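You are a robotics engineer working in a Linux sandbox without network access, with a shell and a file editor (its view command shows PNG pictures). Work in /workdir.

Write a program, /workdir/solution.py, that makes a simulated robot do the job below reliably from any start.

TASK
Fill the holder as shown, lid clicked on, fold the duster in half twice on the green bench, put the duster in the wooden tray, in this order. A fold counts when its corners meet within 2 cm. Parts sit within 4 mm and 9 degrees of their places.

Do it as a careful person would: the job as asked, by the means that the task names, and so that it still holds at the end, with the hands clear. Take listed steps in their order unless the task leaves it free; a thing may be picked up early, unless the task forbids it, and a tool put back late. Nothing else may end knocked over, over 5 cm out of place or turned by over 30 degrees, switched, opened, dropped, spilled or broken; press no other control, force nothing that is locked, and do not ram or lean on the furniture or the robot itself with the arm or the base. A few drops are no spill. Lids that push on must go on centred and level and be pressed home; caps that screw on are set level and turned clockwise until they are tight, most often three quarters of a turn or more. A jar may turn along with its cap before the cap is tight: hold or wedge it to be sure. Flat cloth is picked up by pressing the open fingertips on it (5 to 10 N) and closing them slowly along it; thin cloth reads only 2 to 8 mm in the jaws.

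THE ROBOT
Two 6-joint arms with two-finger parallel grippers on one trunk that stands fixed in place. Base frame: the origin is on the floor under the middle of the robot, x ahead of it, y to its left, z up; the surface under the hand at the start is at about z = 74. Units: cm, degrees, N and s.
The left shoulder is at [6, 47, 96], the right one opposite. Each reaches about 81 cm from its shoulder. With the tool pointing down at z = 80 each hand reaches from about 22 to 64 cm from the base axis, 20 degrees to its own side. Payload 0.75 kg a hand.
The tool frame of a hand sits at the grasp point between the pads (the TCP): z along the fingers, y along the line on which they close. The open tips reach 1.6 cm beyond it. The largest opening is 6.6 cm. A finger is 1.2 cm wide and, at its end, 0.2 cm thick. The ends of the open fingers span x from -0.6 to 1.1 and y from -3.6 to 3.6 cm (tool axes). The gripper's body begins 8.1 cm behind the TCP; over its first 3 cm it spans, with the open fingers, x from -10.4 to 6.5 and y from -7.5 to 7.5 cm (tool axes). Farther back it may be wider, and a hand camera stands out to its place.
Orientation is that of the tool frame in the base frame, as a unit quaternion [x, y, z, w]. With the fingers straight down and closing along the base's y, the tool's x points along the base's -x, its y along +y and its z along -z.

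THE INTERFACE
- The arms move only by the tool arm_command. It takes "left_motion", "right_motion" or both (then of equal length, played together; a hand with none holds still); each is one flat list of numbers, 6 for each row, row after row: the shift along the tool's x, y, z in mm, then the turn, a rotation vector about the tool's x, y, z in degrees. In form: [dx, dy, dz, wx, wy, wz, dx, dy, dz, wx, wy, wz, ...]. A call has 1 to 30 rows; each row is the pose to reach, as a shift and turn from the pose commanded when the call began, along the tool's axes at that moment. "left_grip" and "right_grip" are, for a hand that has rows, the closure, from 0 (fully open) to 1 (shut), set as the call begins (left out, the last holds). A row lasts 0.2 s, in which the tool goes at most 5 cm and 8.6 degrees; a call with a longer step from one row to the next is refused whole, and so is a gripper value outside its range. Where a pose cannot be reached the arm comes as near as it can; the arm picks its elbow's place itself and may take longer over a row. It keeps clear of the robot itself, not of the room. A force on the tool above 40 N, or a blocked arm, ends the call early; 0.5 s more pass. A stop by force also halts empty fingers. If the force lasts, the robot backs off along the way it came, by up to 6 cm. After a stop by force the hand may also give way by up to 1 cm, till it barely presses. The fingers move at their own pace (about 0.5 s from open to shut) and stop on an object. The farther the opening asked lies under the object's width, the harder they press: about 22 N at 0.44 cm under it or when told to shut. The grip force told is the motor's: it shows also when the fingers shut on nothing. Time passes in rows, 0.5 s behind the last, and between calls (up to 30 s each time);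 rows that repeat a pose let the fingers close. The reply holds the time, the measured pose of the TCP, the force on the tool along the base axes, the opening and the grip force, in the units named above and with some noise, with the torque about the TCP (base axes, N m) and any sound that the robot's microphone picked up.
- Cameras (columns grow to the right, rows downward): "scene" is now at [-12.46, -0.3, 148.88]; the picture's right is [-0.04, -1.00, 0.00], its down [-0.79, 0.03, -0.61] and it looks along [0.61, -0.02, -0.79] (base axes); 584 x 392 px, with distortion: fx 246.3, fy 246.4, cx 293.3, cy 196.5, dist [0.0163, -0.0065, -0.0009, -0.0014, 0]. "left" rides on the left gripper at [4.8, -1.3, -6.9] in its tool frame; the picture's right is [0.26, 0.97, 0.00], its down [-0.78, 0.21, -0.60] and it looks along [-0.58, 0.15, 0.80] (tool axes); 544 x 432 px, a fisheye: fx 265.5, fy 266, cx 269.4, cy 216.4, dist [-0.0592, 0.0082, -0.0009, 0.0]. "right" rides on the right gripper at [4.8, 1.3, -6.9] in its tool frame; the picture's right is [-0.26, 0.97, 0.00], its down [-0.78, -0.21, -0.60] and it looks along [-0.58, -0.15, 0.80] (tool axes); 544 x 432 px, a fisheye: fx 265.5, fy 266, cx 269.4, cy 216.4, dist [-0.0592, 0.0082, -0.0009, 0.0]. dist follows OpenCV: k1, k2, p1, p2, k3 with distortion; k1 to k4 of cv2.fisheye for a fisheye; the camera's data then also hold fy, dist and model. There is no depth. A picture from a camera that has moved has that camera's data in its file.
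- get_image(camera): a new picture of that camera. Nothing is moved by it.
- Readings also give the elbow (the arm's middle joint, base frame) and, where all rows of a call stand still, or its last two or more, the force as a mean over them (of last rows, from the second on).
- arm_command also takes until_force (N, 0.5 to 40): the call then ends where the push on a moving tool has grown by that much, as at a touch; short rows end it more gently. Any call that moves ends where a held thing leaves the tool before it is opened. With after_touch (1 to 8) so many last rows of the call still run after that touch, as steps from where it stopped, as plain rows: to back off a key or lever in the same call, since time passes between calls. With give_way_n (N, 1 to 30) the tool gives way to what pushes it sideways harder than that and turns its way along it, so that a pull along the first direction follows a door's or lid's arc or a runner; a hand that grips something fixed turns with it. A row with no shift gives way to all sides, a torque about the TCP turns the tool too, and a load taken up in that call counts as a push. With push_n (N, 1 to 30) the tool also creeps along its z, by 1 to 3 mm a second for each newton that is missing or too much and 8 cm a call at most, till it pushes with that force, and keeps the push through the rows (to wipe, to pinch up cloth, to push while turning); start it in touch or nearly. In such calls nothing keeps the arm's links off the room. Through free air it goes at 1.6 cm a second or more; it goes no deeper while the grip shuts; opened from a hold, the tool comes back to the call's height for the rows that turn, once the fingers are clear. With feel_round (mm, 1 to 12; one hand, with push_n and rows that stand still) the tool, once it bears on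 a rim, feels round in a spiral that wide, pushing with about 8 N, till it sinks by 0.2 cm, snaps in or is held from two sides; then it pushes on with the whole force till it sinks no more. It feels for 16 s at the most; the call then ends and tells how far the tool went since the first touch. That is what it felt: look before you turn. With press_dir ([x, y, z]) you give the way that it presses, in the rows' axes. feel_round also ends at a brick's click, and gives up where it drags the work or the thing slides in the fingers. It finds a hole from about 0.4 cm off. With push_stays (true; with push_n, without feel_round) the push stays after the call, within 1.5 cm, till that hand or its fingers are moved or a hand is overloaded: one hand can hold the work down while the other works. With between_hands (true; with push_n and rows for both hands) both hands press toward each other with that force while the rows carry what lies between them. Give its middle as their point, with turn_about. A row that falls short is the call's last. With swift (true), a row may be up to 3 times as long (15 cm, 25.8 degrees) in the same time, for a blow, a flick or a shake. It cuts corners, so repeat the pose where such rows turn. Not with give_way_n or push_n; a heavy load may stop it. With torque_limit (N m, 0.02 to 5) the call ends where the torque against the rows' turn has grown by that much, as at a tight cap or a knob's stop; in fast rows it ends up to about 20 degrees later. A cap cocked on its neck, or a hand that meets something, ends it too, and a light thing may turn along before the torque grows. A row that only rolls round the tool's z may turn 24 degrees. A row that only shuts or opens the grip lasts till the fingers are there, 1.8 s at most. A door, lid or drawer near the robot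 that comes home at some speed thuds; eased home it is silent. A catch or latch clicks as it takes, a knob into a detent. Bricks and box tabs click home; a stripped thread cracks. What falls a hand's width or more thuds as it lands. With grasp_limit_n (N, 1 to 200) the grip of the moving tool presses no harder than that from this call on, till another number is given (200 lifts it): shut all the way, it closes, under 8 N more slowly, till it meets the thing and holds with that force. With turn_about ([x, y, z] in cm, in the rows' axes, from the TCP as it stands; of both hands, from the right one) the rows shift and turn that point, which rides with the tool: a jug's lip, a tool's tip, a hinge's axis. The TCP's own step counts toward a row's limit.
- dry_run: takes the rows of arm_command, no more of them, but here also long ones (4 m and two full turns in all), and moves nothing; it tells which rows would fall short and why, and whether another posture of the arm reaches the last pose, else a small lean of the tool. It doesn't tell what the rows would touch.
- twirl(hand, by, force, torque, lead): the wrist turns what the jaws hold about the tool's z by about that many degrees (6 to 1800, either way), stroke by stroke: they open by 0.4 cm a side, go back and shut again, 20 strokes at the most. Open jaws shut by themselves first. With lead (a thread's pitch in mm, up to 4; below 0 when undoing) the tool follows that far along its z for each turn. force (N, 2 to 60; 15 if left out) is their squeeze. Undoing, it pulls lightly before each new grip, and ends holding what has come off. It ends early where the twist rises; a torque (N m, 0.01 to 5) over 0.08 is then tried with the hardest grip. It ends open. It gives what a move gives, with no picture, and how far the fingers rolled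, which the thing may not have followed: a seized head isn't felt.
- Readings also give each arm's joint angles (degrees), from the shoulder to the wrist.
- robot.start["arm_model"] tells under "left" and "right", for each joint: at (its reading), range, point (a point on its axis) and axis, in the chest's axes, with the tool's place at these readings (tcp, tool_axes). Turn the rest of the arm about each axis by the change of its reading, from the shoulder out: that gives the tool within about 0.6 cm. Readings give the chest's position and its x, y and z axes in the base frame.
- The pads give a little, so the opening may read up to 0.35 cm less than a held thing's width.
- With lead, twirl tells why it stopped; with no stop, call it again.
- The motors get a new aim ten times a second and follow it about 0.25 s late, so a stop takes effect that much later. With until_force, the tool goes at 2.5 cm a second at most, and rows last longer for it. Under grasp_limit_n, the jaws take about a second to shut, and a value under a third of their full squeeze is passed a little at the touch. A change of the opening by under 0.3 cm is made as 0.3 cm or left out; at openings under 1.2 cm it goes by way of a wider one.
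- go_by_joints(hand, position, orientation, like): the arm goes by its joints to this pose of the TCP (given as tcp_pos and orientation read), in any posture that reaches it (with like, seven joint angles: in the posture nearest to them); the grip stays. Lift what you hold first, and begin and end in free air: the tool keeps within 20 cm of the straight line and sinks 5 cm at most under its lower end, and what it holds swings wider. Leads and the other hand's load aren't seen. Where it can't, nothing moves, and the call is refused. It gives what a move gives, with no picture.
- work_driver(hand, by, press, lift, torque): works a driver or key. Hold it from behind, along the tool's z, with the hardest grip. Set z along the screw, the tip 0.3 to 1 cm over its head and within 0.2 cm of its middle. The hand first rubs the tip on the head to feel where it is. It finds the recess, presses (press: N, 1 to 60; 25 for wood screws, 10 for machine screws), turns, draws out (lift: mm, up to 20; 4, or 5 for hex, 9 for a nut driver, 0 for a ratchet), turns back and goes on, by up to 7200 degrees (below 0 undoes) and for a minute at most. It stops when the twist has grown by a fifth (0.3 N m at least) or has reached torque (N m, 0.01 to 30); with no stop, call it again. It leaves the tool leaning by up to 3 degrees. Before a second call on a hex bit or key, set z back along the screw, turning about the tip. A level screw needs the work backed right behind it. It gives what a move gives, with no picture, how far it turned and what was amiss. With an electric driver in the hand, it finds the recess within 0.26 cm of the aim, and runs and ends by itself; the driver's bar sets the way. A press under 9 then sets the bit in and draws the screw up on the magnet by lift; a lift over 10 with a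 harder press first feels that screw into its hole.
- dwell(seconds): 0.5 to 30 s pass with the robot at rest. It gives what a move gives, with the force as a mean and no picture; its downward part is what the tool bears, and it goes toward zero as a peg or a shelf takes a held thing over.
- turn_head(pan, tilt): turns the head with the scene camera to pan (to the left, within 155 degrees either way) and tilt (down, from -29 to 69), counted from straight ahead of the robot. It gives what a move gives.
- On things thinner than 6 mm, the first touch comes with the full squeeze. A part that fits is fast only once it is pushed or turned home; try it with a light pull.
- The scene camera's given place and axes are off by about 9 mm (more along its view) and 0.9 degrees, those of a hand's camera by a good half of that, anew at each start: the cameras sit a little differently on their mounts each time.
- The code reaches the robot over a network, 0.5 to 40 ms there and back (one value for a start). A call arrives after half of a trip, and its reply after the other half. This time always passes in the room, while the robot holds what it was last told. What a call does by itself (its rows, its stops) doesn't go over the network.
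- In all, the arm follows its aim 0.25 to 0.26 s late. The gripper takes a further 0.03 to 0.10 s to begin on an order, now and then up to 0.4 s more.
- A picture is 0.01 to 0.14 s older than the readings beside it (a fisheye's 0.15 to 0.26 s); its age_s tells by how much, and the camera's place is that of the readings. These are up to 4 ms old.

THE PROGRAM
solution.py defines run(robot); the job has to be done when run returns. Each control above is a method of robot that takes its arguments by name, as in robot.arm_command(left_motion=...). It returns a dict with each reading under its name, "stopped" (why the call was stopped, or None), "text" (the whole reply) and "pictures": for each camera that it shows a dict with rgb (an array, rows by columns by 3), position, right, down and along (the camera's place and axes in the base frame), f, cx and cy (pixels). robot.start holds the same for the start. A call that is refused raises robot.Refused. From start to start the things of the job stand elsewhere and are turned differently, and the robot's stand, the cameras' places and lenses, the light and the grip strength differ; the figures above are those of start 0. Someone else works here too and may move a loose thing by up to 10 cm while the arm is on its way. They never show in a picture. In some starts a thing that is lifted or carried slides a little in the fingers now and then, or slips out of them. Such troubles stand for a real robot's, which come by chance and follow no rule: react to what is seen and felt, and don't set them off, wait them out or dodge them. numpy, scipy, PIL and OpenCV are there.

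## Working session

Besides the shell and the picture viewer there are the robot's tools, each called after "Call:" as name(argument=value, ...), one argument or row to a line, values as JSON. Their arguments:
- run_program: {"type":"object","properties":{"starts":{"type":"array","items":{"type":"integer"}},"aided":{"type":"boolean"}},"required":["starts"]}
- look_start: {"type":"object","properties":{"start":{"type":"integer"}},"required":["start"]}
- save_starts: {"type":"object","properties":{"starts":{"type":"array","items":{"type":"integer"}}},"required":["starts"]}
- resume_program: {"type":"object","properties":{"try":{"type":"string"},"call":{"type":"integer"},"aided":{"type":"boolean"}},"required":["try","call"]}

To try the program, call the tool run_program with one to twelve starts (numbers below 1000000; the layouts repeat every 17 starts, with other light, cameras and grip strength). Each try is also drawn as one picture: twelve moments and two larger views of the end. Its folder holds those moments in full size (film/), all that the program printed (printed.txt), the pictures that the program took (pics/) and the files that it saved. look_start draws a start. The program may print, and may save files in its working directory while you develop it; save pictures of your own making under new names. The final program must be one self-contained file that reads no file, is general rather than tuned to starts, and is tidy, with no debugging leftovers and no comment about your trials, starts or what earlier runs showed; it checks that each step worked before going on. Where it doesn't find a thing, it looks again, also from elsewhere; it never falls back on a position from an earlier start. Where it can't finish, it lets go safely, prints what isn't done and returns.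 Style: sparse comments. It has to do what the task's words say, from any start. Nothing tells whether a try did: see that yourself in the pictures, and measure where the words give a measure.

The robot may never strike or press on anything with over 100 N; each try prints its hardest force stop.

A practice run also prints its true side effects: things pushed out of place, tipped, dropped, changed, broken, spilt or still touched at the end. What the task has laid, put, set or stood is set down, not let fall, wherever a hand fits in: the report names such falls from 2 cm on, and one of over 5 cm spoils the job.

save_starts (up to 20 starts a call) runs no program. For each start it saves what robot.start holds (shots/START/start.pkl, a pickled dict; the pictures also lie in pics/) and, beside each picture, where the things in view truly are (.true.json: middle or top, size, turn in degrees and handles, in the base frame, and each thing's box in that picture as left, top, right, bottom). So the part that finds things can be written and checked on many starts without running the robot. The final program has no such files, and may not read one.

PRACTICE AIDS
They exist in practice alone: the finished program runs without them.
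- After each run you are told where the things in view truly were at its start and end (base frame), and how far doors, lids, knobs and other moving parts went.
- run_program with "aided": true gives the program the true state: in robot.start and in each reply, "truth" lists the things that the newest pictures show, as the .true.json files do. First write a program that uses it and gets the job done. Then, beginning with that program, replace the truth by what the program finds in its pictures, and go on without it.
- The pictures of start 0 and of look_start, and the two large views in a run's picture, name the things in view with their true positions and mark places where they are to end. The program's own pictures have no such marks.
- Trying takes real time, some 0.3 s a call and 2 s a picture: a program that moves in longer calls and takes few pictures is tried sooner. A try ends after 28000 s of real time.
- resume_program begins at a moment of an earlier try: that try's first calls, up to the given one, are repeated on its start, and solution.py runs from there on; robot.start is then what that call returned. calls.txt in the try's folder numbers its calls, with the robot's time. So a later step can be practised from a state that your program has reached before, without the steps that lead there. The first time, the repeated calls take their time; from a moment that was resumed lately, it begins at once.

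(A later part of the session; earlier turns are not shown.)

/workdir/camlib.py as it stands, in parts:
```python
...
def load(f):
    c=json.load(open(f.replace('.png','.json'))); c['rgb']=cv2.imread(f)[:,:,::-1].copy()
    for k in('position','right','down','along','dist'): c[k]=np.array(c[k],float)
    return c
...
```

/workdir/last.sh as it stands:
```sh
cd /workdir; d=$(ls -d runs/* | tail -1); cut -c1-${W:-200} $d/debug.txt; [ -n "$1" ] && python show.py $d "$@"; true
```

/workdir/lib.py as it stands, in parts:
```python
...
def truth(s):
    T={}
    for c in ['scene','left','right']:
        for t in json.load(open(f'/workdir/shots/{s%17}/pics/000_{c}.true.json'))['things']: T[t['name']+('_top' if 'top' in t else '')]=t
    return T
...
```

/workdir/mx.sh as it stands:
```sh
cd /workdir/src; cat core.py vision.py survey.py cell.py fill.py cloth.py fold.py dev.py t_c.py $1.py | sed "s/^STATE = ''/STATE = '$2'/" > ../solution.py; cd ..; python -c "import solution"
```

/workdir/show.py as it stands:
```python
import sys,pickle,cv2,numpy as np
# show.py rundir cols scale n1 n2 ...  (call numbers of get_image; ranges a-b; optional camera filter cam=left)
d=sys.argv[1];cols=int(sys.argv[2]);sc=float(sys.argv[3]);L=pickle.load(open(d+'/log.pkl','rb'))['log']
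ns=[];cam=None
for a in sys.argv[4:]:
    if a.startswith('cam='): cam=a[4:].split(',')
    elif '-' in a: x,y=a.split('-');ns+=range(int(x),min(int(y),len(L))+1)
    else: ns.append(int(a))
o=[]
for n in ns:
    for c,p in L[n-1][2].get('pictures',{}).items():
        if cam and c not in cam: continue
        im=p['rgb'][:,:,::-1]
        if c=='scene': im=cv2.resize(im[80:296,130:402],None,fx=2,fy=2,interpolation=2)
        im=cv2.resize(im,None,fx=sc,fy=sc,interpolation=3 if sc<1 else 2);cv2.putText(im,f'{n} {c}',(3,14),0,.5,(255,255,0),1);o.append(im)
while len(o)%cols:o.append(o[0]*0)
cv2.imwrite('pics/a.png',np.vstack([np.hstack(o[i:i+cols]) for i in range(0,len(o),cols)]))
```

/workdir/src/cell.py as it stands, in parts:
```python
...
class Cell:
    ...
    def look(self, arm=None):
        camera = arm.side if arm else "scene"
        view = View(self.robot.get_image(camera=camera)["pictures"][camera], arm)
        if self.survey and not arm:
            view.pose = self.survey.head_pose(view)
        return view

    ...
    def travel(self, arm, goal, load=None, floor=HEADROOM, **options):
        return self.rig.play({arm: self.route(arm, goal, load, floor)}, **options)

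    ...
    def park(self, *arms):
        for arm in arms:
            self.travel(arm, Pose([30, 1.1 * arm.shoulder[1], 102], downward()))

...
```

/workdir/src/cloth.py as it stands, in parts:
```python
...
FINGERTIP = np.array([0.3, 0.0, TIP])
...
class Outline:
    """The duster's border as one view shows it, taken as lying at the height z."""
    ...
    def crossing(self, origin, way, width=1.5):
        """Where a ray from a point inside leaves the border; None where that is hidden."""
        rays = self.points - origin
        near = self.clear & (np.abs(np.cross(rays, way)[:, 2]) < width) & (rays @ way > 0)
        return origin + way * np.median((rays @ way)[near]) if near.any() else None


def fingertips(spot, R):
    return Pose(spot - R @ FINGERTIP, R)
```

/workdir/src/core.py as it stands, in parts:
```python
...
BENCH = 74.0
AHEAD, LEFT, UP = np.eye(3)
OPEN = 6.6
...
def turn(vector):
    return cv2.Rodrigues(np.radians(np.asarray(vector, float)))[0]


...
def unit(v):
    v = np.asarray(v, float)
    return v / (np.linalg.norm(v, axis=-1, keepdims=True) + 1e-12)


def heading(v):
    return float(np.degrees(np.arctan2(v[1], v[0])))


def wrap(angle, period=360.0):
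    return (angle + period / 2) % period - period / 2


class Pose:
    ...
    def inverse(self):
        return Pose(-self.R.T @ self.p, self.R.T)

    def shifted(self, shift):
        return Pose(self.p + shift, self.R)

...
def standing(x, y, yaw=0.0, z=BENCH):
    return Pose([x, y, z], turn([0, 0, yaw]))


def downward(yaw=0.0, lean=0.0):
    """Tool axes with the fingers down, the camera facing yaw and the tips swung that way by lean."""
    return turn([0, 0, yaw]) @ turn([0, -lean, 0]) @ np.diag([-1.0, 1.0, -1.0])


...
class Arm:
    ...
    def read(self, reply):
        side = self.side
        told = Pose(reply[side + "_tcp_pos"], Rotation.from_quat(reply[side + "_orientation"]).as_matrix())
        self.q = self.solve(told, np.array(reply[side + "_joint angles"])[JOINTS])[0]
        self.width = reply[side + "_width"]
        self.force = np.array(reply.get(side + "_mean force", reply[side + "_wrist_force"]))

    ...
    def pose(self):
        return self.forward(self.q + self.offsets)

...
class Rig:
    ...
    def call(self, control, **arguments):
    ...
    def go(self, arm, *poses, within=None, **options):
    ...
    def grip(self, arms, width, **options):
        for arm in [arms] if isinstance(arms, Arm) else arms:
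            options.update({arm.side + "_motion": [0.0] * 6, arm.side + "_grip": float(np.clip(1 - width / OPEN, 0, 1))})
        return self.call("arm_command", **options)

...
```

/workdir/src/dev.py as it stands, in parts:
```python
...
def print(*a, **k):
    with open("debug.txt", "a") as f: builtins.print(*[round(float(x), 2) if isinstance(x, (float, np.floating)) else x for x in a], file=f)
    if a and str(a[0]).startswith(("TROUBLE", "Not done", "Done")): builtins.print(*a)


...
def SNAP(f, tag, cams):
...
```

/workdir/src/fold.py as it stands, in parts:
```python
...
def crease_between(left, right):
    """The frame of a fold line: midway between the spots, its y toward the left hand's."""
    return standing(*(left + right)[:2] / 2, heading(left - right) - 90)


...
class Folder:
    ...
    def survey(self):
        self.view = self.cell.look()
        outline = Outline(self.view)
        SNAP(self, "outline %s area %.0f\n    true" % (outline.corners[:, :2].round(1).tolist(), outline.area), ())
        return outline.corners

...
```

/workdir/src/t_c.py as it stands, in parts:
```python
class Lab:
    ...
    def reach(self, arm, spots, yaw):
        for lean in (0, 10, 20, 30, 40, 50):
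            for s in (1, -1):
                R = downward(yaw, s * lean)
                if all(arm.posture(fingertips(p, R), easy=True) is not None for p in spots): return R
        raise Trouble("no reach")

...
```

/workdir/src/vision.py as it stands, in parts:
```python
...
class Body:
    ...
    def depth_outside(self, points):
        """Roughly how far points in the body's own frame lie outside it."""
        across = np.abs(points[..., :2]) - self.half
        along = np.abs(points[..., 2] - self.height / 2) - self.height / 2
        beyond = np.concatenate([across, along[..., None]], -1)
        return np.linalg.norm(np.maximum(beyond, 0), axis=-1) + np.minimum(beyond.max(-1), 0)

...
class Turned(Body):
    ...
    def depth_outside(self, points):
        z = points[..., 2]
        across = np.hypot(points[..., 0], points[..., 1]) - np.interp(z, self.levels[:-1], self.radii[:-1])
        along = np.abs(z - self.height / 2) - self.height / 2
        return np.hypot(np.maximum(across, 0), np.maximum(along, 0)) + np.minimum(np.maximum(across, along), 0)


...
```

```bash
cd /workdir; cat > t33.py <<'E'
import json,glob,numpy as np
for s in range(17):
    T=json.load(open(glob.glob(f'shots/{s}/pics/*scene*.true.json')[0])); T=T.get('things',T) if isinstance(T,dict) else T
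    D={t['name']:t for t in T}
    if s==0: print([(t['name'],list(t)) for t in T if 'duster' in t['name'] or 'tray' in t['name']])
    b=[t['top'] for t in T if t['name']=='green bench'][0] if 'green bench' in D else [np.nan]*3; t=D['wooden tray']; d=D['duster']; C=np.array(d['own_corners'])
    print(s,'holder',round(b[0]-10,1),round(b[1]+34,1),'tray',(t.get('centre') or t['top'])[:2],t['yaw'],'duster',C.mean(0)[:2].round(1),np.degrees(np.arctan2(*(C[1]-C[0])[1::-1])).round(0))
E
python t33.py
```

```text
[('duster', ['name', 'centre', 'corners', 'top_z', 'own_corners', 'lies_open', 'box']), ('wooden tray', ['name', 'top', 'size', 'yaw']), ('wooden tray', ['name', 'centre', 'size', 'yaw', 'tilt', 'foot_top_z', 'box'])]
0 holder 55.0 31.0 tray [45.5, -36.4] -105.0 duster [48.7 -3.4] -90.0
1 holder 60.0 26.0 tray [57.9, -45.8] -88.0 duster [55.  -4.4] -89.0
2 holder 60.0 26.0 tray [47.2, -46.2] -80.0 duster [56.3 -9.1] -89.0
3 holder 50.0 36.0 tray [47.4, -35.8] -75.0 duster [39.4  1.6] -84.0
4 holder 55.0 31.0 tray [55.1, -39.1] -94.0 duster [43.2 -5.6] -92.0
5 holder 60.0 16.0 tray [45.8, -51.6] -97.0 duster [ 49.  -18.6] -91.0
6 holder 55.0 31.0 tray [52.8, -41.4] -63.0 duster [48.9 -4. ] -93.0
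7 holder 55.0 21.0 tray [41.0, -50.3] -83.0 duster [ 45.2 -12.3] -96.0
8 holder 55.0 31.0 tray [55.9, -43.3] -63.0 duster [47.2 -4.5] -91.0
9 holder 55.0 31.0 tray [55.9, -44.2] -75.0 duster [43.8 -3.1] -86.0
10 holder 55.0 21.0 tray [47.5, -51.8] -89.0 duster [ 46.8 -10.9] -94.0
11 holder 55.0 36.0 tray [51.3, -38.0] -67.0 duster [41.8  2.5] -91.0
12 holder 50.0 31.0 tray [51.3, -44.4] -96.0 duster [39.8 -0.5] -92.0
13 holder 55.0 41.0 tray [48.6, -33.5] -78.0 duster [43.   5.3] -93.0
14 holder 55.0 31.0 tray [44.2, -36.3] -78.0 duster [46.6 -2.7] -90.0
15 holder 60.0 26.0 tray [56.8, -42.1] -72.0 duster [48.6 -9. ] -92.0
16 holder 55.0 26.0 tray [50.7, -43.2] -99.0 duster [46.6 -7.7] -90.0
```

```bash
cd /workdir; cat > src/e12.py <<'E'


def exp(lab, L, R, rig):
    f = Folder(lab.cell); f.side = 34.3; cell = lab.cell
    R.lag = np.zeros(6)
    g = R.pose; tip = g(FINGERTIP); h0 = heading(g.R[:, 1]); h0 = wrap(h0, 180)
    print(tip, h0)
    hand = turn([0, 0, -h0]) @ g.R
    T = cell.tray.pose; yaw = heading(T.R[:, 0]); yaw += 90 * round((-90 - yaw) / 90); land = standing(*T.p[:2], yaw)
    def at(p, h, z): return fingertips(np.array([p[0], p[1], BENCH + z]), turn([0, 0, h]) @ hand)
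    LEN = 13.0
    axle = tip - LEN * turn([0, 0, h0]) @ AHEAD
    state = dict(axle=axle * (1, 1, 0), p=tip * (1, 1, 0), z=1.0)
    def tow(tag, goal, z):
        goal = goal * (1, 1, 0); n = int(np.ceil(np.linalg.norm(goal - state['p']) / 0.5)); poses = []
        for i in range(n):
            p = state['p'] + (goal - state['p']) * (i + 1) / n
            state['axle'] = p - LEN * unit(p - state['axle'])
            if i % 3 == (n - 1) % 3: poses.append(at(p, heading(p - state['axle']), state['z'] + (z - state['z']) * (i + 1) / n))
        state.update(p=goal, z=z)
        r = rig.go(R, *poses, step=3); SNAP(f, tag + ' %.0f' % heading(goal - state['axle']), ('scene', 'right'))
    rig.go(R, at(tip, h0, 1.0))
    tow('a', tip + (0, -6, 0), 1.2)
    tow('b', land((-19, 0, 0)), 1.5)
    tow('c', land((-12, 0, 0)), 7)
    tow('d', land((-4, 0, 0)), 7)
    tow('e', land((3, 0, 0)), 5)
    tow('f', land((7.3, 0, 0)), 1.5)
    rig.grip(R, 3.3); rig.go(R, R.pose.shifted(10 * UP)); SNAP(f, 'clear', ('right',)); cell.park(R); rig.call('turn_head', pan=-15, tilt=50); SNAP(f, 'end', ())
E
sh mx.sh e12 s14_f2; sed -n 366,372p runs/036_start14/calls.txt
```

```text
366 608.8 s arm_command
367 609.5 s arm_command
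368 609.5 s get_image
369 609.5 s get_image
370 611.7 s arm_command
371 611.7 s get_image
372 611.7 s get_image
```

Call:
resume_program(
  try="runs/036_start14",
  call=369,
  aided=true,
)

```text
start 14: the program ran to its end; ended at 633 s after 25 calls; force stops 0; side effects: none; picture: runs/037_start14/film.png
truly, at the start (base frame, cm): polish tin middle [42.9, 17.9, 76.1], turned -173.0 degrees; lemon oil bottle middle [39.8, 43.7, 78.7], turned 147.0 degrees; round wax brush middle [44.9, 34.7, 79.6], turned -68.0 degrees; pale filler stick middle [45.1, 24.0, 77.1], turned -115.0 degrees; dark filler stick middle [28.2, 32.2, 77.1], turned -125.0 degrees; red lid middle [37.4, 34.0, 74.6], turned -174.0 degrees; duster middle [47.0, -3.1, 74.0], its own corners [[29.7, 14.9, 74.1], [29.4, -19.5, 74.1], [63.5, -20.3, 74.1], [63.8, 14.0, 74.1]], 100% lying open; green bench top [65.0, -3.0, 74.0], turned -90.0 degrees; wooden tray top [44.2, -36.3, 74.5], turned -78.0 degrees
truly, at the end (base frame, cm): polish tin middle [55.1, 38.6, 77.1], turned -123.0 degrees; lemon oil bottle middle [55.1, 31.8, 79.7], turned -164.0 degrees; round wax brush middle [55.0, 26.5, 80.6], turned -23.0 degrees; red lid middle [55.1, 38.6, 78.8], turned -138.0 degrees; duster middle [43.6, -37.1, 75.0], its own corners [[48.0, -25.9, 74.6], [47.4, -28.0, 74.9], [47.7, -26.3, 74.7], [47.9, -26.3, 74.7]], 26% lying open; green bench top [65.0, -3.0, 74.0], turned -90.0 degrees; wooden tray top [44.2, -36.3, 74.5], turned -78.0 degrees; wooden tray middle [44.2, -36.3, 75.5], turned -78.0 degrees
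```

```bash
cd /workdir; sh last.sh 4 0.62 1-40
```

```text
[43.81 -5.72 74.51] 0.9
4 a -25 [[32.8,2.6],[33.2,1.2,74.4],[33.1,2.6,74.3],[33.3,2.5,74.2]] top 77.8 w 6.59 1.04 pairs 1.4 all 1.5
7 b -57 [[38.0,-0.6],[37.7,-2.2,74.4],[38.3,-0.8,74.3],[38.4,-1.0,74.2]] top 78.0 w 6.59 1.06 pairs 1.5 all 1.7
10 c -66 [[43.0,-10.1],[42.6,-11.8,74.4],[43.2,-10.3,74.3],[43.2,-10.4,74.2]] top 82.9 w 6.59 1.06 pairs 1.6 all 1.8
13 d -72 [[45.6,-16.5],[45.1,-18.4,74.5],[45.6,-16.8,74.2],[45.8,-16.9]] top 83.1 w 6.59 1.06 pairs 1.7 all 2.0
16 e -75 [[47.5,-23.5,75.7],[46.8,-25.3,75.2],[47.1,-23.7,75.8],[47.4,-23.7,75.7]] top 80.8 w 6.59 1.06 pairs 1.7 all 2.0
19 f -76 [[48.0,-25.9,74.6],[47.4,-28.0,74.9],[47.7,-26.3,74.7],[47.9,-26.3,74.7]] top 78.2 w 6.59 1.06 pairs 1.7 all 2.2
22 clear [[48.0,-25.9,74.6],[47.4,-28.0,74.9],[47.7,-26.3,74.7],[47.9,-26.3,74.7]] top 78.2 w 6.59 3.27 pairs 1.7 all 2.2
25 end [[48.0,-25.9,74.6],[47.4,-28.0,74.9],[47.7,-26.3,74.7],[47.9,-26.3,74.7]] top 78.2 w 6.59 3.27 pairs 1.7 all 2.2
```

View /workdir/pics/a.png

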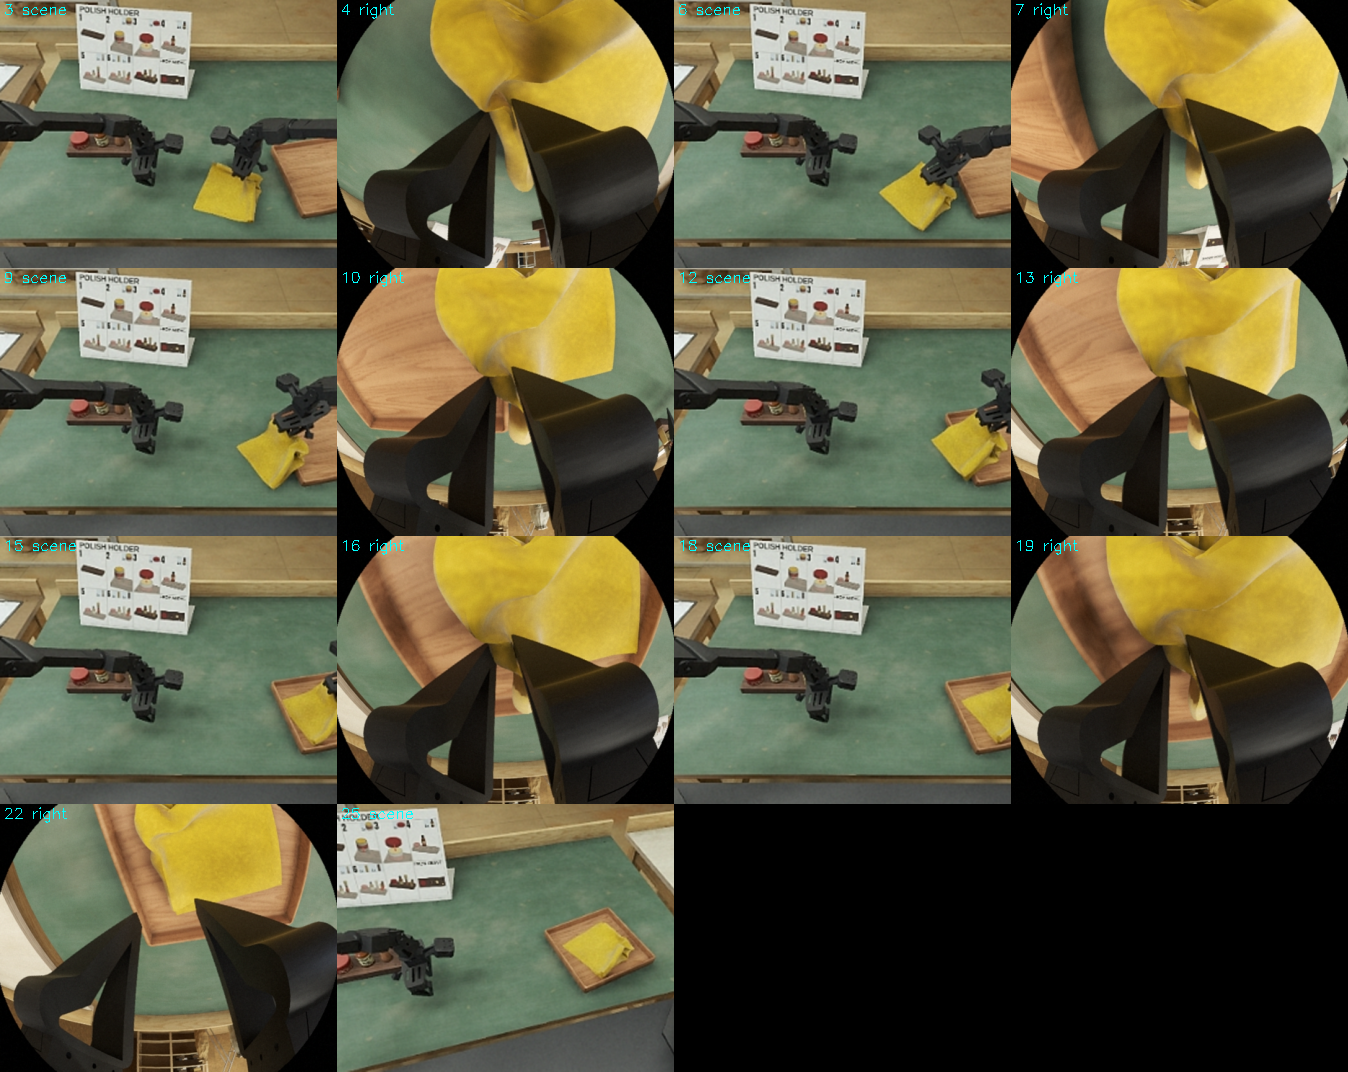

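```bash
cd /workdir; cat > src/e13.py <<'E'


HEIGHT, INSIDE, WIDE = 0.5, 1.6, 5.5
def exp(lab, L, R, rig):
    f = Folder(lab.cell); f.side = 34.3; cell = lab.cell
    C = f.survey()
    mid = C[2:].mean(0); out = unit(mid - C[:2].mean(0))
    rig.grip(L, OPEN); cell.travel(L, fingertips(np.array([mid[0] - 3, mid[1] + 19, BENCH + 2]), downward(-90, 10)))
    Rm = lab.reach(R, [mid, mid + 18 * UP], heading(out) + 90)
    rig.grip(R, WIDE); cell.travel(R, fingertips(mid, Rm) @ Pose(-11 * UP), floor=84)
    o = Outline(cell.look(R), BENCH + 0.8); cell.look(L)
    rim = o.crossing(mid - 5 * out, out, 2.5); print(rim)
    spot = rim - INSIDE * out
    tool = fingertips(spot + HEIGHT * UP, Rm)
    rig.go(R, tool.shifted(4 * UP)); rig.go(R, tool, within=0.1, step=1); print(R.pose.p - tool.p, R.force); SNAP(f, 'down', ('left', 'right'))
    rig.grip(R, 0, grasp_limit_n=30); SNAP(f, 'shut', ('left', 'right'))
    tow_test(f, cell, R, rig, heading(out))


def GAPS(f, tag, cams=('scene',)):
    spy = f.cell.robot
    for c in cams: spy.get_image(camera=c)
    d = spy.truth['duster']; C = np.array(d['own_corners']); h = heading(C.mean(0) - d['centre']) - 135
    loc = (C - C[0]) @ turn([0, 0, h]); D = np.linalg.norm(C[:, None] - C, axis=2)
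    print(spy.n, tag, 'h %.0f' % h, 'along', loc[[3, 2, 1], 0], 'left', loc[[3, 2, 1], 1], 'max %.1f' % D.max(), 'top', d['top_z'], 'w', f.right.width)


def tow_test(f, cell, R, rig, h0, high=7):
    g = R.pose; tip = g(FINGERTIP)
    hand = turn([0, 0, -h0]) @ g.R
    T = cell.tray.pose; yaw = heading(T.R[:, 0]); yaw += 90 * round((-90 - yaw) / 90); land = standing(*T.p[:2], yaw)
    def at(p, h, z): return fingertips(np.array([p[0], p[1], BENCH + z]), turn([0, 0, h]) @ hand)
    LEN = 14.0
    axle = tip - LEN * turn([0, 0, h0]) @ AHEAD
    state = dict(axle=axle * (1, 1, 0), p=tip * (1, 1, 0), z=1.0)
    def tow(tag, goal, z):
        goal = goal * (1, 1, 0); n = int(np.ceil(np.linalg.norm(goal - state['p']) / 0.5)); poses = []
        for i in range(n):
            p = state['p'] + (goal - state['p']) * (i + 1) / n
            state['axle'] = p - LEN * unit(p - state['axle'])
            if i % 3 == (n - 1) % 3: poses.append(at(p, heading(p - state['axle']), state['z'] + (z - state['z']) * (i + 1) / n))
        state.update(p=goal, z=z)
        r = rig.go(R, *poses, step=3); GAPS(f, tag + ' %.0f' % heading(goal - state['axle']), ('scene',))
    rig.go(R, at(tip, h0, 1.0)); GAPS(f, 'start')
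    tow('a', tip + (0, -6, 0), 1.2)
    tow('b', land((-19, 0, 0)), 1.5)
    tow('c', land((-12, 0, 0)), high)
    tow('d', land((-4, 0, 0)), high)
    tow('e', land((3, 0, 0)), 5)
    tow('f', land((7.3, 0, 0)), 1.5)
    rig.grip(R, 3.3); rig.go(R, R.pose.shifted(10 * UP)); GAPS(f, 'clear', ('right',)); print(cell.robot.truth['duster']['centre'], cell.tray.pose.p)
E
sh mx.sh e13 s14_f2
```

```text
(no output)
```

Call:
resume_program(
  try="runs/034_start14",
  call=348,
  aided=true,
)

```text
start 14: the program ran to its end; ended at 624 s after 33 calls; force stops 0; side effects: none; picture: runs/038_start14/film.png
truly, at the start (base frame, cm): polish tin middle [42.9, 17.9, 76.1], turned -173.0 degrees; lemon oil bottle middle [39.8, 43.7, 78.7], turned 147.0 degrees; round wax brush middle [44.9, 34.7, 79.6], turned -68.0 degrees; pale filler stick middle [45.1, 24.0, 77.1], turned -115.0 degrees; dark filler stick middle [28.2, 32.2, 77.1], turned -125.0 degrees; red lid middle [37.4, 34.0, 74.6], turned -174.0 degrees; duster middle [47.0, -3.1, 74.0], its own corners [[29.7, 14.9, 74.1], [29.4, -19.5, 74.1], [63.5, -20.3, 74.1], [63.8, 14.0, 74.1]], 100% lying open; green bench top [65.0, -3.0, 74.0], turned -90.0 degrees; wooden tray top [44.2, -36.3, 74.5], turned -78.0 degrees
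truly, at the end (base frame, cm): polish tin middle [55.1, 38.6, 77.1], turned -123.0 degrees; lemon oil bottle middle [55.1, 31.8, 79.7], turned -164.0 degrees; round wax brush middle [55.0, 26.5, 80.6], turned -23.0 degrees; pale filler stick middle [53.0, 21.6, 78.1], turned -91.0 degrees; red lid middle [55.1, 38.6, 78.8], turned -138.0 degrees; duster middle [44.5, -37.7, 75.0], its own corners [[50.4, -27.2, 74.6], [50.0, -29.3, 74.9], [50.1, -27.6, 74.8], [50.4, -27.6, 74.7]], 26% lying open; green bench top [65.0, -3.0, 74.0], turned -90.0 degrees; wooden tray top [44.2, -36.3, 74.5], turned -78.0 degrees; wooden tray middle [44.2, -36.3, 75.5], turned -78.0 degrees
```

```bash
cd /workdir; sh last.sh 4 0.62 1-60 cam=left,right
```

```text
1 outline [[29.2, 2.2], [30.8, -14.2], [45.5, -13.8], [45.8, 2.8]] area 293
    true [[29.2,3.1],[29.5,2.0,74.4],[29.6,3.4,74.3],[29.7,3.2,74.2]] top 77.3 w 3.31 3.29 pairs 1.2 all 1.4
[46.43 -5.47 74.  ]
[-0.01 -0.07 -0.02] [0.3 0.  1.8]
13 down [[29.2,3.1],[29.4,2.1,74.4],[29.5,3.4,74.3],[29.7,3.2,74.2]] top 77.5 w 6.59 5.47 pairs 1.1 all 1.3
16 shut [[29.9,3.0],[31.3,2.1,74.4],[30.3,3.0,74.3],[30.4,3.0,74.2]] top 78.2 w 6.59 0.68 pairs 1.3 all 1.7
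18 start h 2 along [0.4  0.4  1.46] left [-0.01 -0.01 -1.05] max 1.8 top 78.6 w 0.34
20 a -22 h -27 along [0.45 0.4  1.97] left [ 0.   -0.13 -1.02] max 2.2 top 78.5 w 0.25
22 b -56 h -65 along [0.45 0.36 2.08] left [ 0.01 -0.17 -0.97] max 2.3 top 78.5 w 0.23
24 c -65 h -75 along [0.44 0.39 2.08] left [ 0.09 -0.1  -0.75] max 2.2 top 82.9 w 0.23
26 d -71 h -81 along [0.41 0.36 1.29] left [ 0.04 -0.26 -0.81] max 2.2 top 83.3 w 0.23
28 e -74 h -78 along [0.39 0.43 1.95] left [-0.08 -0.4  -0.93] max 2.2 top 81.1 w 0.23
30 f -75 h -75 along [0.41 0.33 1.92] left [-0.01 -0.3  -0.94] max 2.2 top 78.9 w 0.27
33 clear h -75 along [0.39 0.31 1.93] left [-0.1  -0.39 -0.92] max 2.2 top 78.5 w 3.27
[44.5, -37.7, 75.0] [ 43.94 -37.23  74.  ]
```

View /workdir/pics/a.png

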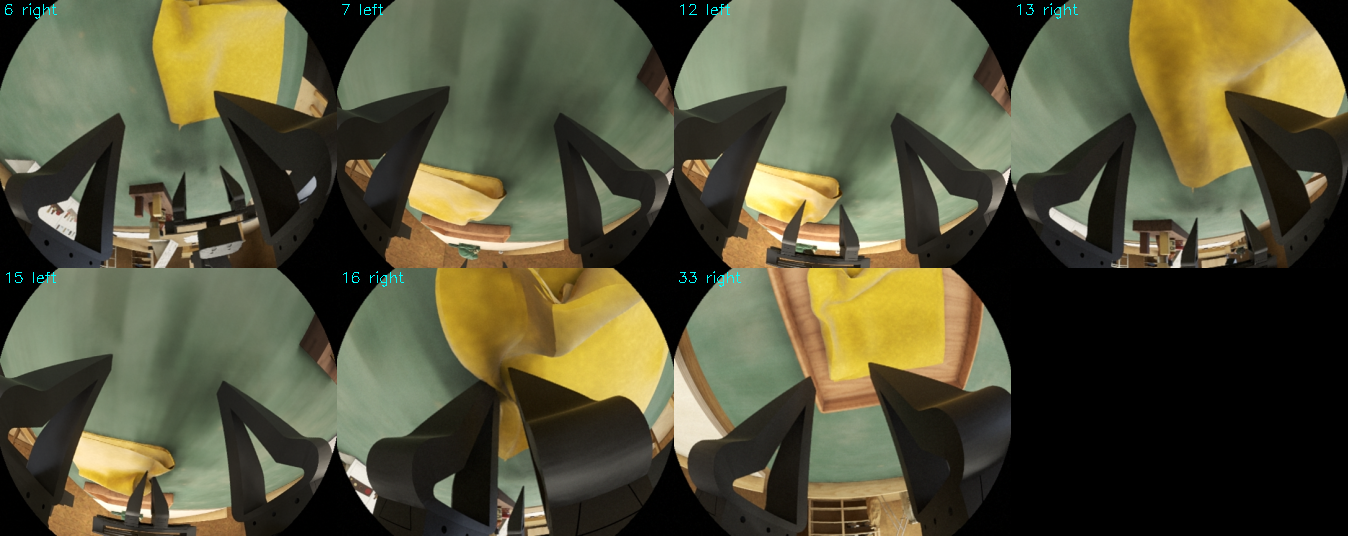

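```bash
cd /workdir; python - <<'E'
s=open('src/e13.py').read()
a=s.index("def GAPS"); open('src/tow_t.py','w').write("\n\n"+s[a:])
E
cat > src/e14_.py <<'E'


HEIGHT, INSIDE, WIDE, BACK = 0.2, 3.2, 4.8, 0.15
def exp(lab, L, R, rig):
    f = Folder(lab.cell); f.side = 34.3; cell = lab.cell
    C = f.survey()
    mid = C[2:].mean(0); out = unit(mid - C[:2].mean(0))
    rig.grip(L, OPEN); cell.travel(L, fingertips(np.array([mid[0] - 3, mid[1] + 17, BENCH + 1]), downward(-90, 10)))
    Rm = lab.reach(R, [mid, mid + 18 * UP], heading(out) + 90)
    rig.grip(R, WIDE); cell.travel(R, fingertips(mid, Rm) @ Pose(-11 * UP), floor=84)
    o = Outline(cell.look(R), BENCH + 0.8); cell.look(L)
    rim = o.crossing(mid - 5 * out, out, 2.5); print(rim)
    inner = rim - INSIDE * out + HEIGHT * UP
    at = lambda w, b=0: fingertips(inner + (w / 2 - b) * out, Rm)
    rig.go(R, at(WIDE).shifted(4 * UP)); rig.go(R, at(WIDE), within=0.1, step=1); print(R.pose.p - at(WIDE).p, R.force); GAPS(f, 'down', ('left', 'right'))
    for i, w in enumerate((4.1, 3.4, 2.7, 2.0, 1.3)):
        rig.go(R, at(w, BACK * (i + 1)), right_grip=1 - w / OPEN, grasp_limit_n=30)
        print(w, R.width, 'inner', (R.pose(FINGERTIP) - inner) @ out - R.width / 2, (R.pose(FINGERTIP) - inner)[2], R.force)
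        if i == 2: GAPS(f, 'mid', ('left', 'right'))
    rig.grip(R, 0, grasp_limit_n=30); GAPS(f, 'shut', ('left', 'right'))
    tow_test(f, cell, R, rig, heading(out))
E
cat src/e14_.py src/tow_t.py > src/e14.py; sh mx.sh e14 s14_f2
```

```text
(no output)
```

Call:
resume_program(
  try="runs/034_start14",
  call=348,
  aided=true,
)

```text
start 14: the program ran to its end; ended at 628 s after 38 calls; force stops 1, the hardest at 43 N; side effects: none; picture: runs/039_start14/film.png
truly, at the start (base frame, cm): polish tin middle [42.9, 17.9, 76.1], turned -173.0 degrees; lemon oil bottle middle [39.8, 43.7, 78.7], turned 147.0 degrees; round wax brush middle [44.9, 34.7, 79.6], turned -68.0 degrees; pale filler stick middle [45.1, 24.0, 77.1], turned -115.0 degrees; dark filler stick middle [28.2, 32.2, 77.1], turned -125.0 degrees; red lid middle [37.4, 34.0, 74.6], turned -174.0 degrees; duster middle [47.0, -3.1, 74.0], its own corners [[29.7, 14.9, 74.1], [29.4, -19.5, 74.1], [63.5, -20.3, 74.1], [63.8, 14.0, 74.1]], 100% lying open; green bench top [65.0, -3.0, 74.0], turned -90.0 degrees; wooden tray top [44.2, -36.3, 74.5], turned -78.0 degrees
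truly, at the end (base frame, cm): polish tin middle [55.1, 38.6, 77.1], turned -123.0 degrees; lemon oil bottle middle [55.1, 31.8, 79.7], turned -164.0 degrees; round wax brush middle [55.0, 26.5, 80.6], turned -23.0 degrees; pale filler stick middle [53.0, 21.6, 78.1], turned -91.0 degrees; red lid middle [55.1, 38.6, 78.8], turned -138.0 degrees; duster middle [37.1, -12.9, 74.6], its own corners [[39.4, -1.3, 74.1], [39.1, -2.7, 74.4], [39.8, -1.6, 74.3], [39.7, -1.7, 74.2]], 26% lying open; green bench top [65.0, -3.0, 74.0], turned -90.0 degrees; wooden tray top [44.2, -36.3, 74.5], turned -78.0 degrees; wooden tray middle [44.2, -36.3, 75.5], turned -78.0 degrees
```

```bash
cd /workdir; sh last.sh 4 0.62 8-60 cam=left,right
```

```text
1 outline [[29.2, 2.2], [30.8, -14.2], [45.5, -13.8], [45.8, 2.8]] area 293
    true [[29.2,3.1],[29.5,2.0,74.4],[29.6,3.4,74.3],[29.7,3.2,74.2]] top 77.3 w 3.31 3.29 pairs 1.2 all 1.4
[46.37 -5.48 74.  ]
[0.98 0.77 2.06] [-2.1 -4.5 12. ]
11 down h 1 along [0.5  0.41 0.27] left [ 0.09  0.29 -1.11] max 1.4 top 77.3 w 4.79
4.1 4.08 inner 0.8 1.88 [-1.3 -2.6 19.8]
3.4 3.38 inner 1.05 1.85 [ 2.2  0.3 25.3]
2.7 2.68 inner 0.92 1.69 [ 6.6  3.1 33.9]
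16 mid h 1 along [0.5  0.41 0.27] left [ 0.09  0.29 -1.11] max 1.4 top 77.3 w 2.68
   #17 'stopped in row 3 (right hand): the force on the tool passed its limit at 43 N (the readings are from after the stop) (hand on the other arm) 
2.0 1.98 inner 1.11 1.86 [-2.8 -2.9  0.6]
1.3 1.27 inner 1.49 1.68 [ 2.9 -1.7 12. ]
21 shut h 1 along [0.5  0.41 0.27] left [ 0.09  0.29 -1.11] max 1.4 top 77.3 w 0.0
23 start h 1 along [0.5  0.41 0.27] left [ 0.09  0.29 -1.11] max 1.4 top 77.3 w 0.0
25 a -22 h -16 along [0.58 0.55 1.1 ] left [ 0.16  0.26 -0.94] max 1.5 top 77.2 w 0.0
27 b -58 h -58 along [0.55 0.52 1.1 ] left [ 0.12  0.26 -1.06] max 1.6 top 77.2 w 0.0
29 c -66 h -57 along [0.5  0.47 1.01] left [ 0.04  0.17 -1.01] max 1.5 top 77.2 w 0.0
31 d -71 h -57 along [0.5  0.47 1.01] left [ 0.04  0.17 -1.01] max 1.5 top 77.2 w 0.0
33 e -74 h -57 along [0.5  0.47 1.01] left [ 0.04  0.17 -1.01] max 1.5 top 77.2 w 0.0
35 f -76 h -57 along [0.5  0.47 1.01] left [ 0.04  0.17 -1.01] max 1.5 top 77.2 w 0.0
38 clear h -57 along [0.5  0.47 1.01] left [ 0.04  0.17 -1.01] max 1.5 top 77.2 w 3.31
[37.1, -12.9, 74.6] [ 43.94 -37.23  74.  ]
```

```bash
cd /workdir; sed -i 's/mid\[1\] + 17, BENCH + 1/mid[1] + 20.5, BENCH + 1/' src/e14_.py; cat src/e14_.py src/tow_t.py > src/e14.py; sh mx.sh e14 s14_f2
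```

```text
(no output)
```

Call:
resume_program(
  try="runs/034_start14",
  call=348,
  aided=true,
)

```text
start 14: the program ran to its end; ended at 633 s after 42 calls; force stops 0; side effects: none; picture: runs/040_start14/film.png
truly, at the start (base frame, cm): polish tin middle [42.9, 17.9, 76.1], turned -173.0 degrees; lemon oil bottle middle [39.8, 43.7, 78.7], turned 147.0 degrees; round wax brush middle [44.9, 34.7, 79.6], turned -68.0 degrees; pale filler stick middle [45.1, 24.0, 77.1], turned -115.0 degrees; dark filler stick middle [28.2, 32.2, 77.1], turned -125.0 degrees; red lid middle [37.4, 34.0, 74.6], turned -174.0 degrees; duster middle [47.0, -3.1, 74.0], its own corners [[29.7, 14.9, 74.1], [29.4, -19.5, 74.1], [63.5, -20.3, 74.1], [63.8, 14.0, 74.1]], 100% lying open; green bench top [65.0, -3.0, 74.0], turned -90.0 degrees; wooden tray top [44.2, -36.3, 74.5], turned -78.0 degrees
truly, at the end (base frame, cm): polish tin middle [55.1, 38.6, 77.1], turned -123.0 degrees; lemon oil bottle middle [55.1, 31.8, 79.7], turned -164.0 degrees; round wax brush middle [55.0, 26.5, 80.6], turned -23.0 degrees; pale filler stick middle [53.0, 21.6, 78.1], turned -91.0 degrees; red lid middle [55.1, 38.6, 78.8], turned -138.0 degrees; duster middle [36.6, -10.8, 74.5], its own corners [[35.7, 1.0, 74.1], [36.2, -0.4, 74.4], [36.1, 0.9, 74.3], [36.1, 0.7, 74.2]], 27% lying open; green bench top [65.0, -3.0, 74.0], turned -90.0 degrees; wooden tray top [44.2, -36.3, 74.5], turned -78.0 degrees; wooden tray middle [44.2, -36.3, 75.5], turned -78.0 degrees
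```

```bash
cd /workdir; sh last.sh 4 0.62 8-60 cam=left,right
```

```text
1 outline [[29.2, 2.2], [30.8, -14.2], [45.5, -13.8], [45.8, 2.8]] area 293
    true [[29.2,3.1],[29.5,2.0,74.4],[29.6,3.4,74.3],[29.7,3.2,74.2]] top 77.3 w 3.31 3.29 pairs 1.2 all 1.4
[46.36 -5.48 74.  ]
[0.1  0.02 0.22] [-1.3 -1.   9. ]
15 down h 1 along [0.4  0.21 0.69] left [ 0.09  0.3  -0.81] max 1.2 top 77.4 w 4.79
4.1 4.07 inner 0.28 0.26 [2.6 0.4 8.7]
3.4 3.4 inner -0.01 0.24 [1.7 0.7 6.4]
2.7 2.68 inner -0.15 0.2 [3.3 0.5 9.2]
20 mid h 0 along [0.5  0.3  0.79] left [ 0.1   0.2  -0.81] max 1.2 top 77.4 w 2.68
2.0 1.99 inner -0.37 0.22 [2.2 0.2 8.7]
1.3 1.22 inner -0.6 0.23 [ 2.3 -2.1  9.2]
25 shut h 0 along [0.5 0.3 0.8] left [-0.   0.2 -0.8] max 1.2 top 77.3 w 0.0
27 start h -0 along [0.5 0.3 0.8] left [ 0.1  0.2 -0.8] max 1.2 top 77.3 w 0.0
29 a -22 h -25 along [0.4  0.32 0.88] left [ 0.08  0.26 -0.69] max 1.2 top 77.2 w 0.0
31 b -51 h -42 along [0.5  0.36 1.31] left [ 0.05  0.19 -0.7 ] max 1.5 top 77.1 w 0.0
33 c -62 h -42 along [0.5  0.36 1.31] left [ 0.05  0.19 -0.7 ] max 1.5 top 77.2 w 0.0
35 d -69 h -42 along [0.5  0.36 1.31] left [ 0.05  0.19 -0.7 ] max 1.5 top 77.2 w 0.0
37 e -73 h -42 along [0.5  0.36 1.31] left [ 0.05  0.19 -0.7 ] max 1.5 top 77.2 w 0.0
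39 f -74 h -42 along [0.5  0.36 1.31] left [ 0.05  0.19 -0.7 ] max 1.5 top 77.2 w 0.0
42 clear h -42 along [0.5  0.36 1.31] left [ 0.05  0.19 -0.7 ] max 1.5 top 77.2 w 3.31
[36.6, -10.8, 74.5] [ 43.94 -37.23  74.  ]
```

View /workdir/pics/a.png

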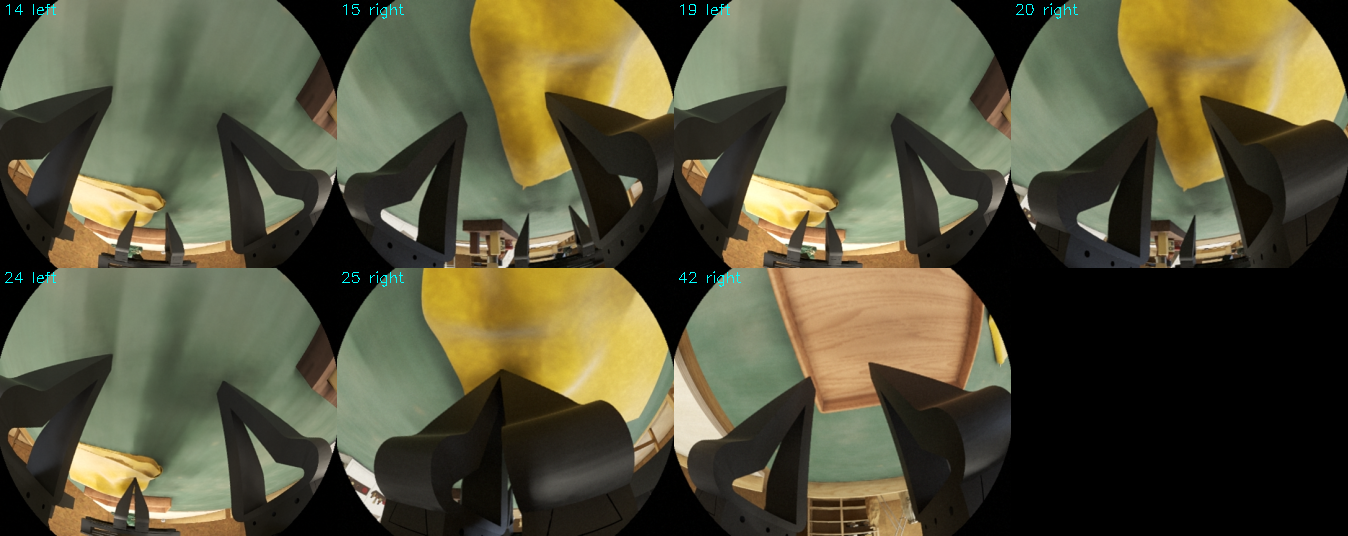

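```bash
cd /workdir; sed -i 's/^HEIGHT, INSIDE, WIDE, BACK = .*/HEIGHT, INSIDE, WIDE, BACK = 0.35, 4.6, 5.6, 0.1/; s/(4.1, 3.4, 2.7, 2.0, 1.3)/(4.8, 4.0, 3.2, 2.4, 1.6)/' src/e14_.py; cat src/e14_.py src/tow_t.py > src/e14.py; sh mx.sh e14 s14_f2
```

```text
(no output)
```

Call:
resume_program(
  try="runs/034_start14",
  call=348,
  aided=true,
)

```text
start 14: the program ran to its end; ended at 637 s after 42 calls; force stops 0; side effects: none; picture: runs/041_start14/film.png
truly, at the start (base frame, cm): polish tin middle [42.9, 17.9, 76.1], turned -173.0 degrees; lemon oil bottle middle [39.8, 43.7, 78.7], turned 147.0 degrees; round wax brush middle [44.9, 34.7, 79.6], turned -68.0 degrees; pale filler stick middle [45.1, 24.0, 77.1], turned -115.0 degrees; dark filler stick middle [28.2, 32.2, 77.1], turned -125.0 degrees; red lid middle [37.4, 34.0, 74.6], turned -174.0 degrees; duster middle [47.0, -3.1, 74.0], its own corners [[29.7, 14.9, 74.1], [29.4, -19.5, 74.1], [63.5, -20.3, 74.1], [63.8, 14.0, 74.1]], 100% lying open; green bench top [65.0, -3.0, 74.0], turned -90.0 degrees; wooden tray top [44.2, -36.3, 74.5], turned -78.0 degrees
truly, at the end (base frame, cm): polish tin middle [55.1, 38.6, 77.1], turned -123.0 degrees; lemon oil bottle middle [55.1, 31.8, 79.7], turned -164.0 degrees; round wax brush middle [55.0, 26.5, 80.6], turned -23.0 degrees; pale filler stick middle [53.0, 21.6, 78.1], turned -91.0 degrees; red lid middle [55.1, 38.6, 78.8], turned -138.0 degrees; duster middle [43.6, -37.7, 75.0], its own corners [[48.7, -26.6, 74.6], [49.1, -30.3, 74.9], [48.1, -27.0, 74.8], [48.7, -26.9, 74.7]], 26% lying open; green bench top [65.0, -3.0, 74.0], turned -90.0 degrees; wooden tray top [44.2, -36.3, 74.5], turned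 -78.0 degrees; wooden tray middle [44.2, -36.3, 75.5], turned -78.0 degrees
```

```bash
cd /workdir; sh last.sh 4 0.62 8-60 cam=left,right | tail -n +3
```

```text
[46.36 -5.48 74.  ]
[0.06 0.03 0.09] [-0.7 -0.7  2.5]
15 down h 2 along [0.5  0.31 0.27] left [ 0.08  0.29 -1.11] max 1.4 top 77.5 w 5.59
4.8 4.77 inner 0.07 0.12 [-0.7 -0.2  3.3]
4.0 3.95 inner 0.25 0.12 [1.9 0.7 4.3]
3.2 3.21 inner -0.12 0.1 [2.5 1.1 4.4]
20 mid h 1 along [0.5  0.3  0.19] left [ 0.1  0.2 -1.1] max 1.3 top 77.5 w 3.21
2.4 2.34 inner -0.43 0.1 [ 1.2 -1.1  5.1]
1.6 1.58 inner -0.54 0.1 [-1.2 -2.3  4.8]
25 shut h 4 along [0.4  0.21 2.35] left [-0.03  0.09 -0.77] max 2.5 top 78.3 w 0.34
27 start h 3 along [0.4  0.2  2.57] left [ 0.08  0.09 -0.63] max 2.7 top 78.4 w 0.3
29 a -22 h -22 along [0.45 0.34 3.72] left [-0.03 -0.29 -0.64] max 3.8 top 78.5 w 0.29
31 b -49 h -49 along [0.36 0.16 3.59] left [-0.04 -0.27 -0.59] max 3.6 top 79.2 w 0.29
33 c -60 h -67 along [0.45 0.24 3.65] left [ 0.03 -0.21 -0.37] max 3.7 top 83.9 w 0.29
35 d -68 h -74 along [0.41 0.17 3.09] left [-0.02 -0.47 -0.49] max 3.7 top 84.4 w 0.29
37 e -72 h -74 along [0.26 0.1  3.62] left [-0.18 -0.75 -0.8 ] max 3.7 top 82.2 w 0.29
39 f -74 h -71 along [0.38 0.19 3.7 ] left [-0.13 -0.7  -0.93] max 3.8 top 79.8 w 0.29
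42 clear h -72 along [0.28 0.19 3.64] left [-0.09 -0.69 -0.78] max 3.7 top 77.7 w 3.29
[43.6, -37.7, 75.0] [ 43.94 -37.23  74.  ]
```

```bash
cd /workdir; tail -7 runs/034_start14/debug.txt | cut -c1-200; python - <<'E'
import pickle
L=pickle.load(open('runs/034_start14/log.pkl','rb'))['log']
n0=348-len(L)
for i,(n,kw,r) in enumerate(L):
    if i>len(L)-14: print(n0+i+1,n,[k for k in kw],r.get('right_tcp_pos'),r.get('right_width'))
E
python show.py runs/034_start14 3 0.8 24-32
```

```text
C
(40, 2.5, 0) x [25.4 24.6 25.  25.6] y [2.2 2.4 3.6 2.4] z [0.1 0.3 0.2 0.1] all 1.5 w 0.21 0.17
(43, 2, 0) x [28.1 27.5 27.8 28.3] y [2.8 2.3 3.6 3. ] z [0.1 0.4 0.2 0.1] all 1.3 w 0.21 0.17
(45, 0.7, 0) x [29.3 29.5 29.6 29.7] y [3.  1.9 3.3 3.1] z [0.1 0.4 0.3 0.2] all 1.4 w 0.21 0.17
26 open [[29.2,3.1],[29.4,2.0,74.4],[29.5,3.4,74.3],[29.7,3.2,74.2]] top 77.1 w 3.31 3.29 pairs 1.2 all 1.4
31 outline [[29.2, 2.2], [30.8, -14.2], [45.8, -13.5], [46.2, 2.5]] area 294
    true [[29.2,3.1],[29.5,2.0,74.4],[29.6,3.4,74.3],[29.7,3.2,74.2]] top 77.3 w 3.31 3.29 pairs 1.2 all 1.4
336 get_image ['camera'] None None
337 arm_command ['left_motion', 'right_motion'] [42.89, -11.46, 77.6] 0.17
338 get_image ['camera'] None None
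339 arm_command ['left_motion', 'right_motion'] [44.64, -11.38, 76.55] 0.17
340 get_image ['camera'] None None
341 arm_command ['left_motion', 'left_grip', 'right_motion', 'right_grip'] [44.78, -11.26, 76.57] 3.29
342 get_image ['camera'] None None
343 arm_command ['left_motion', 'left_grip', 'right_motion', 'right_grip'] [44.78, -11.26, 76.57] 3.29
344 arm_command ['left_motion', 'right_motion'] [44.8, -18.24, 86.52] 3.29
345 arm_command ['left_motion'] [44.77, -18.23, 86.55] 3.29
346 arm_command ['right_motion'] [30.5, -50.32, 102.31] 3.29
347 get_image ['camera'] None None
348 dwell ['seconds'] [30.5, -50.31, 102.31] 3.29
```

```bash
cd /workdir; cat > src/e15_.py <<'E'


def tow2(f, cell, R, rig, packet, high=7.0, handle=8.0):
    tip = R.pose(FINGERTIP) * (1, 1, 0) + BENCH * UP
    d = np.linalg.norm(tip - packet.p); way = unit(tip - packet.p); back = 47 / d
    start = standing(*(packet.p - back * way)[:2], heading(way))
    hand = start.inverse() @ fingertips(tip, R.pose.R)
    rel = packet.inverse() @ start
    T = cell.tray.pose
    goal = min((T @ Pose([0, 0, 0], turn([0, 0, k])) @ rel for k in range(0, 360, 90)), key=lambda g: abs(wrap(heading(g.R[:, 0]) - heading(g.p - start.p))))
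    P = np.array([start.p, start.p + handle * start.R[:, 0], goal.p - handle * goal.R[:, 0], goal.p])
    t = np.linspace(0, 1, 61)[:, None]
    pts = (1 - t) ** 3 * P[0] + 3 * t * (1 - t) ** 2 * P[1] + 3 * t * t * (1 - t) * P[2] + t ** 3 * P[3]
    tan = (1 - t) ** 2 * (P[1] - P[0]) + 2 * t * (1 - t) * (P[2] - P[1]) + t * t * (P[3] - P[2])
    poses = [standing(*p[:2], heading(v)) @ hand for p, v in zip(pts, tan)]
    tips = np.array([p(FINGERTIP) for p in poses])
    outside = cell.tray.depth_outside(T.inverse()(tips + UP) * (1, 1, 0) + 1.5 * UP)
    togo = np.linalg.norm(pts - pts[-1], axis=1)
    z = np.minimum(np.interp(np.minimum.accumulate(outside), [1, 8], [high, 1.2]), np.interp(togo, [0, 7], [1.5, high]))
    poses = [p.shifted(h * UP) for p, h in zip(poses, z)]
    print('goal', heading(goal.R[:, 0]), 'z', z[::6])
    rig.go(R, poses[0]); GAPS(f, 'start')
    for i in range(0, 60, 10):
        rig.go(R, *poses[i + 2:i + 11:2]); GAPS(f, 'tow %s %.0f' % (tips[i + 10][:2], heading(tan[i + 10]) - heading(rel.R[:, 0])), ('scene', 'right') if i in (20, 40) else ('scene',))
    rig.grip(R, 3.3); rig.go(R, R.pose.shifted(10 * UP)); GAPS(f, 'clear', ('right',)); print(cell.robot.truth['duster']['centre'], cell.tray.pose.p)
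    cell.park(R); rig.call('turn_head', pan=-15, tilt=50); cell.look()


def exp(lab, L, R, rig):
    f = Folder(lab.cell); f.side = 34.3; cell = lab.cell
    cr = crease_between(L.pose(FINGERTIP), R.pose(FINGERTIP))
    packet = cr @ Pose([-7.1, 0, 0]); print(packet.p, heading(packet.R[:, 0]))
    rig.grip(L, 3.3); rig.go(L, L.pose.shifted(8 * UP), L.pose.shifted(10 * UP + 7 * LEFT)); cell.park(L)
    tow2(f, cell, R, rig, packet)
E
cat src/e15_.py src/tow_t.py > src/e15.py; sh mx.sh e15 s14_f2
```

```text
(no output)
```

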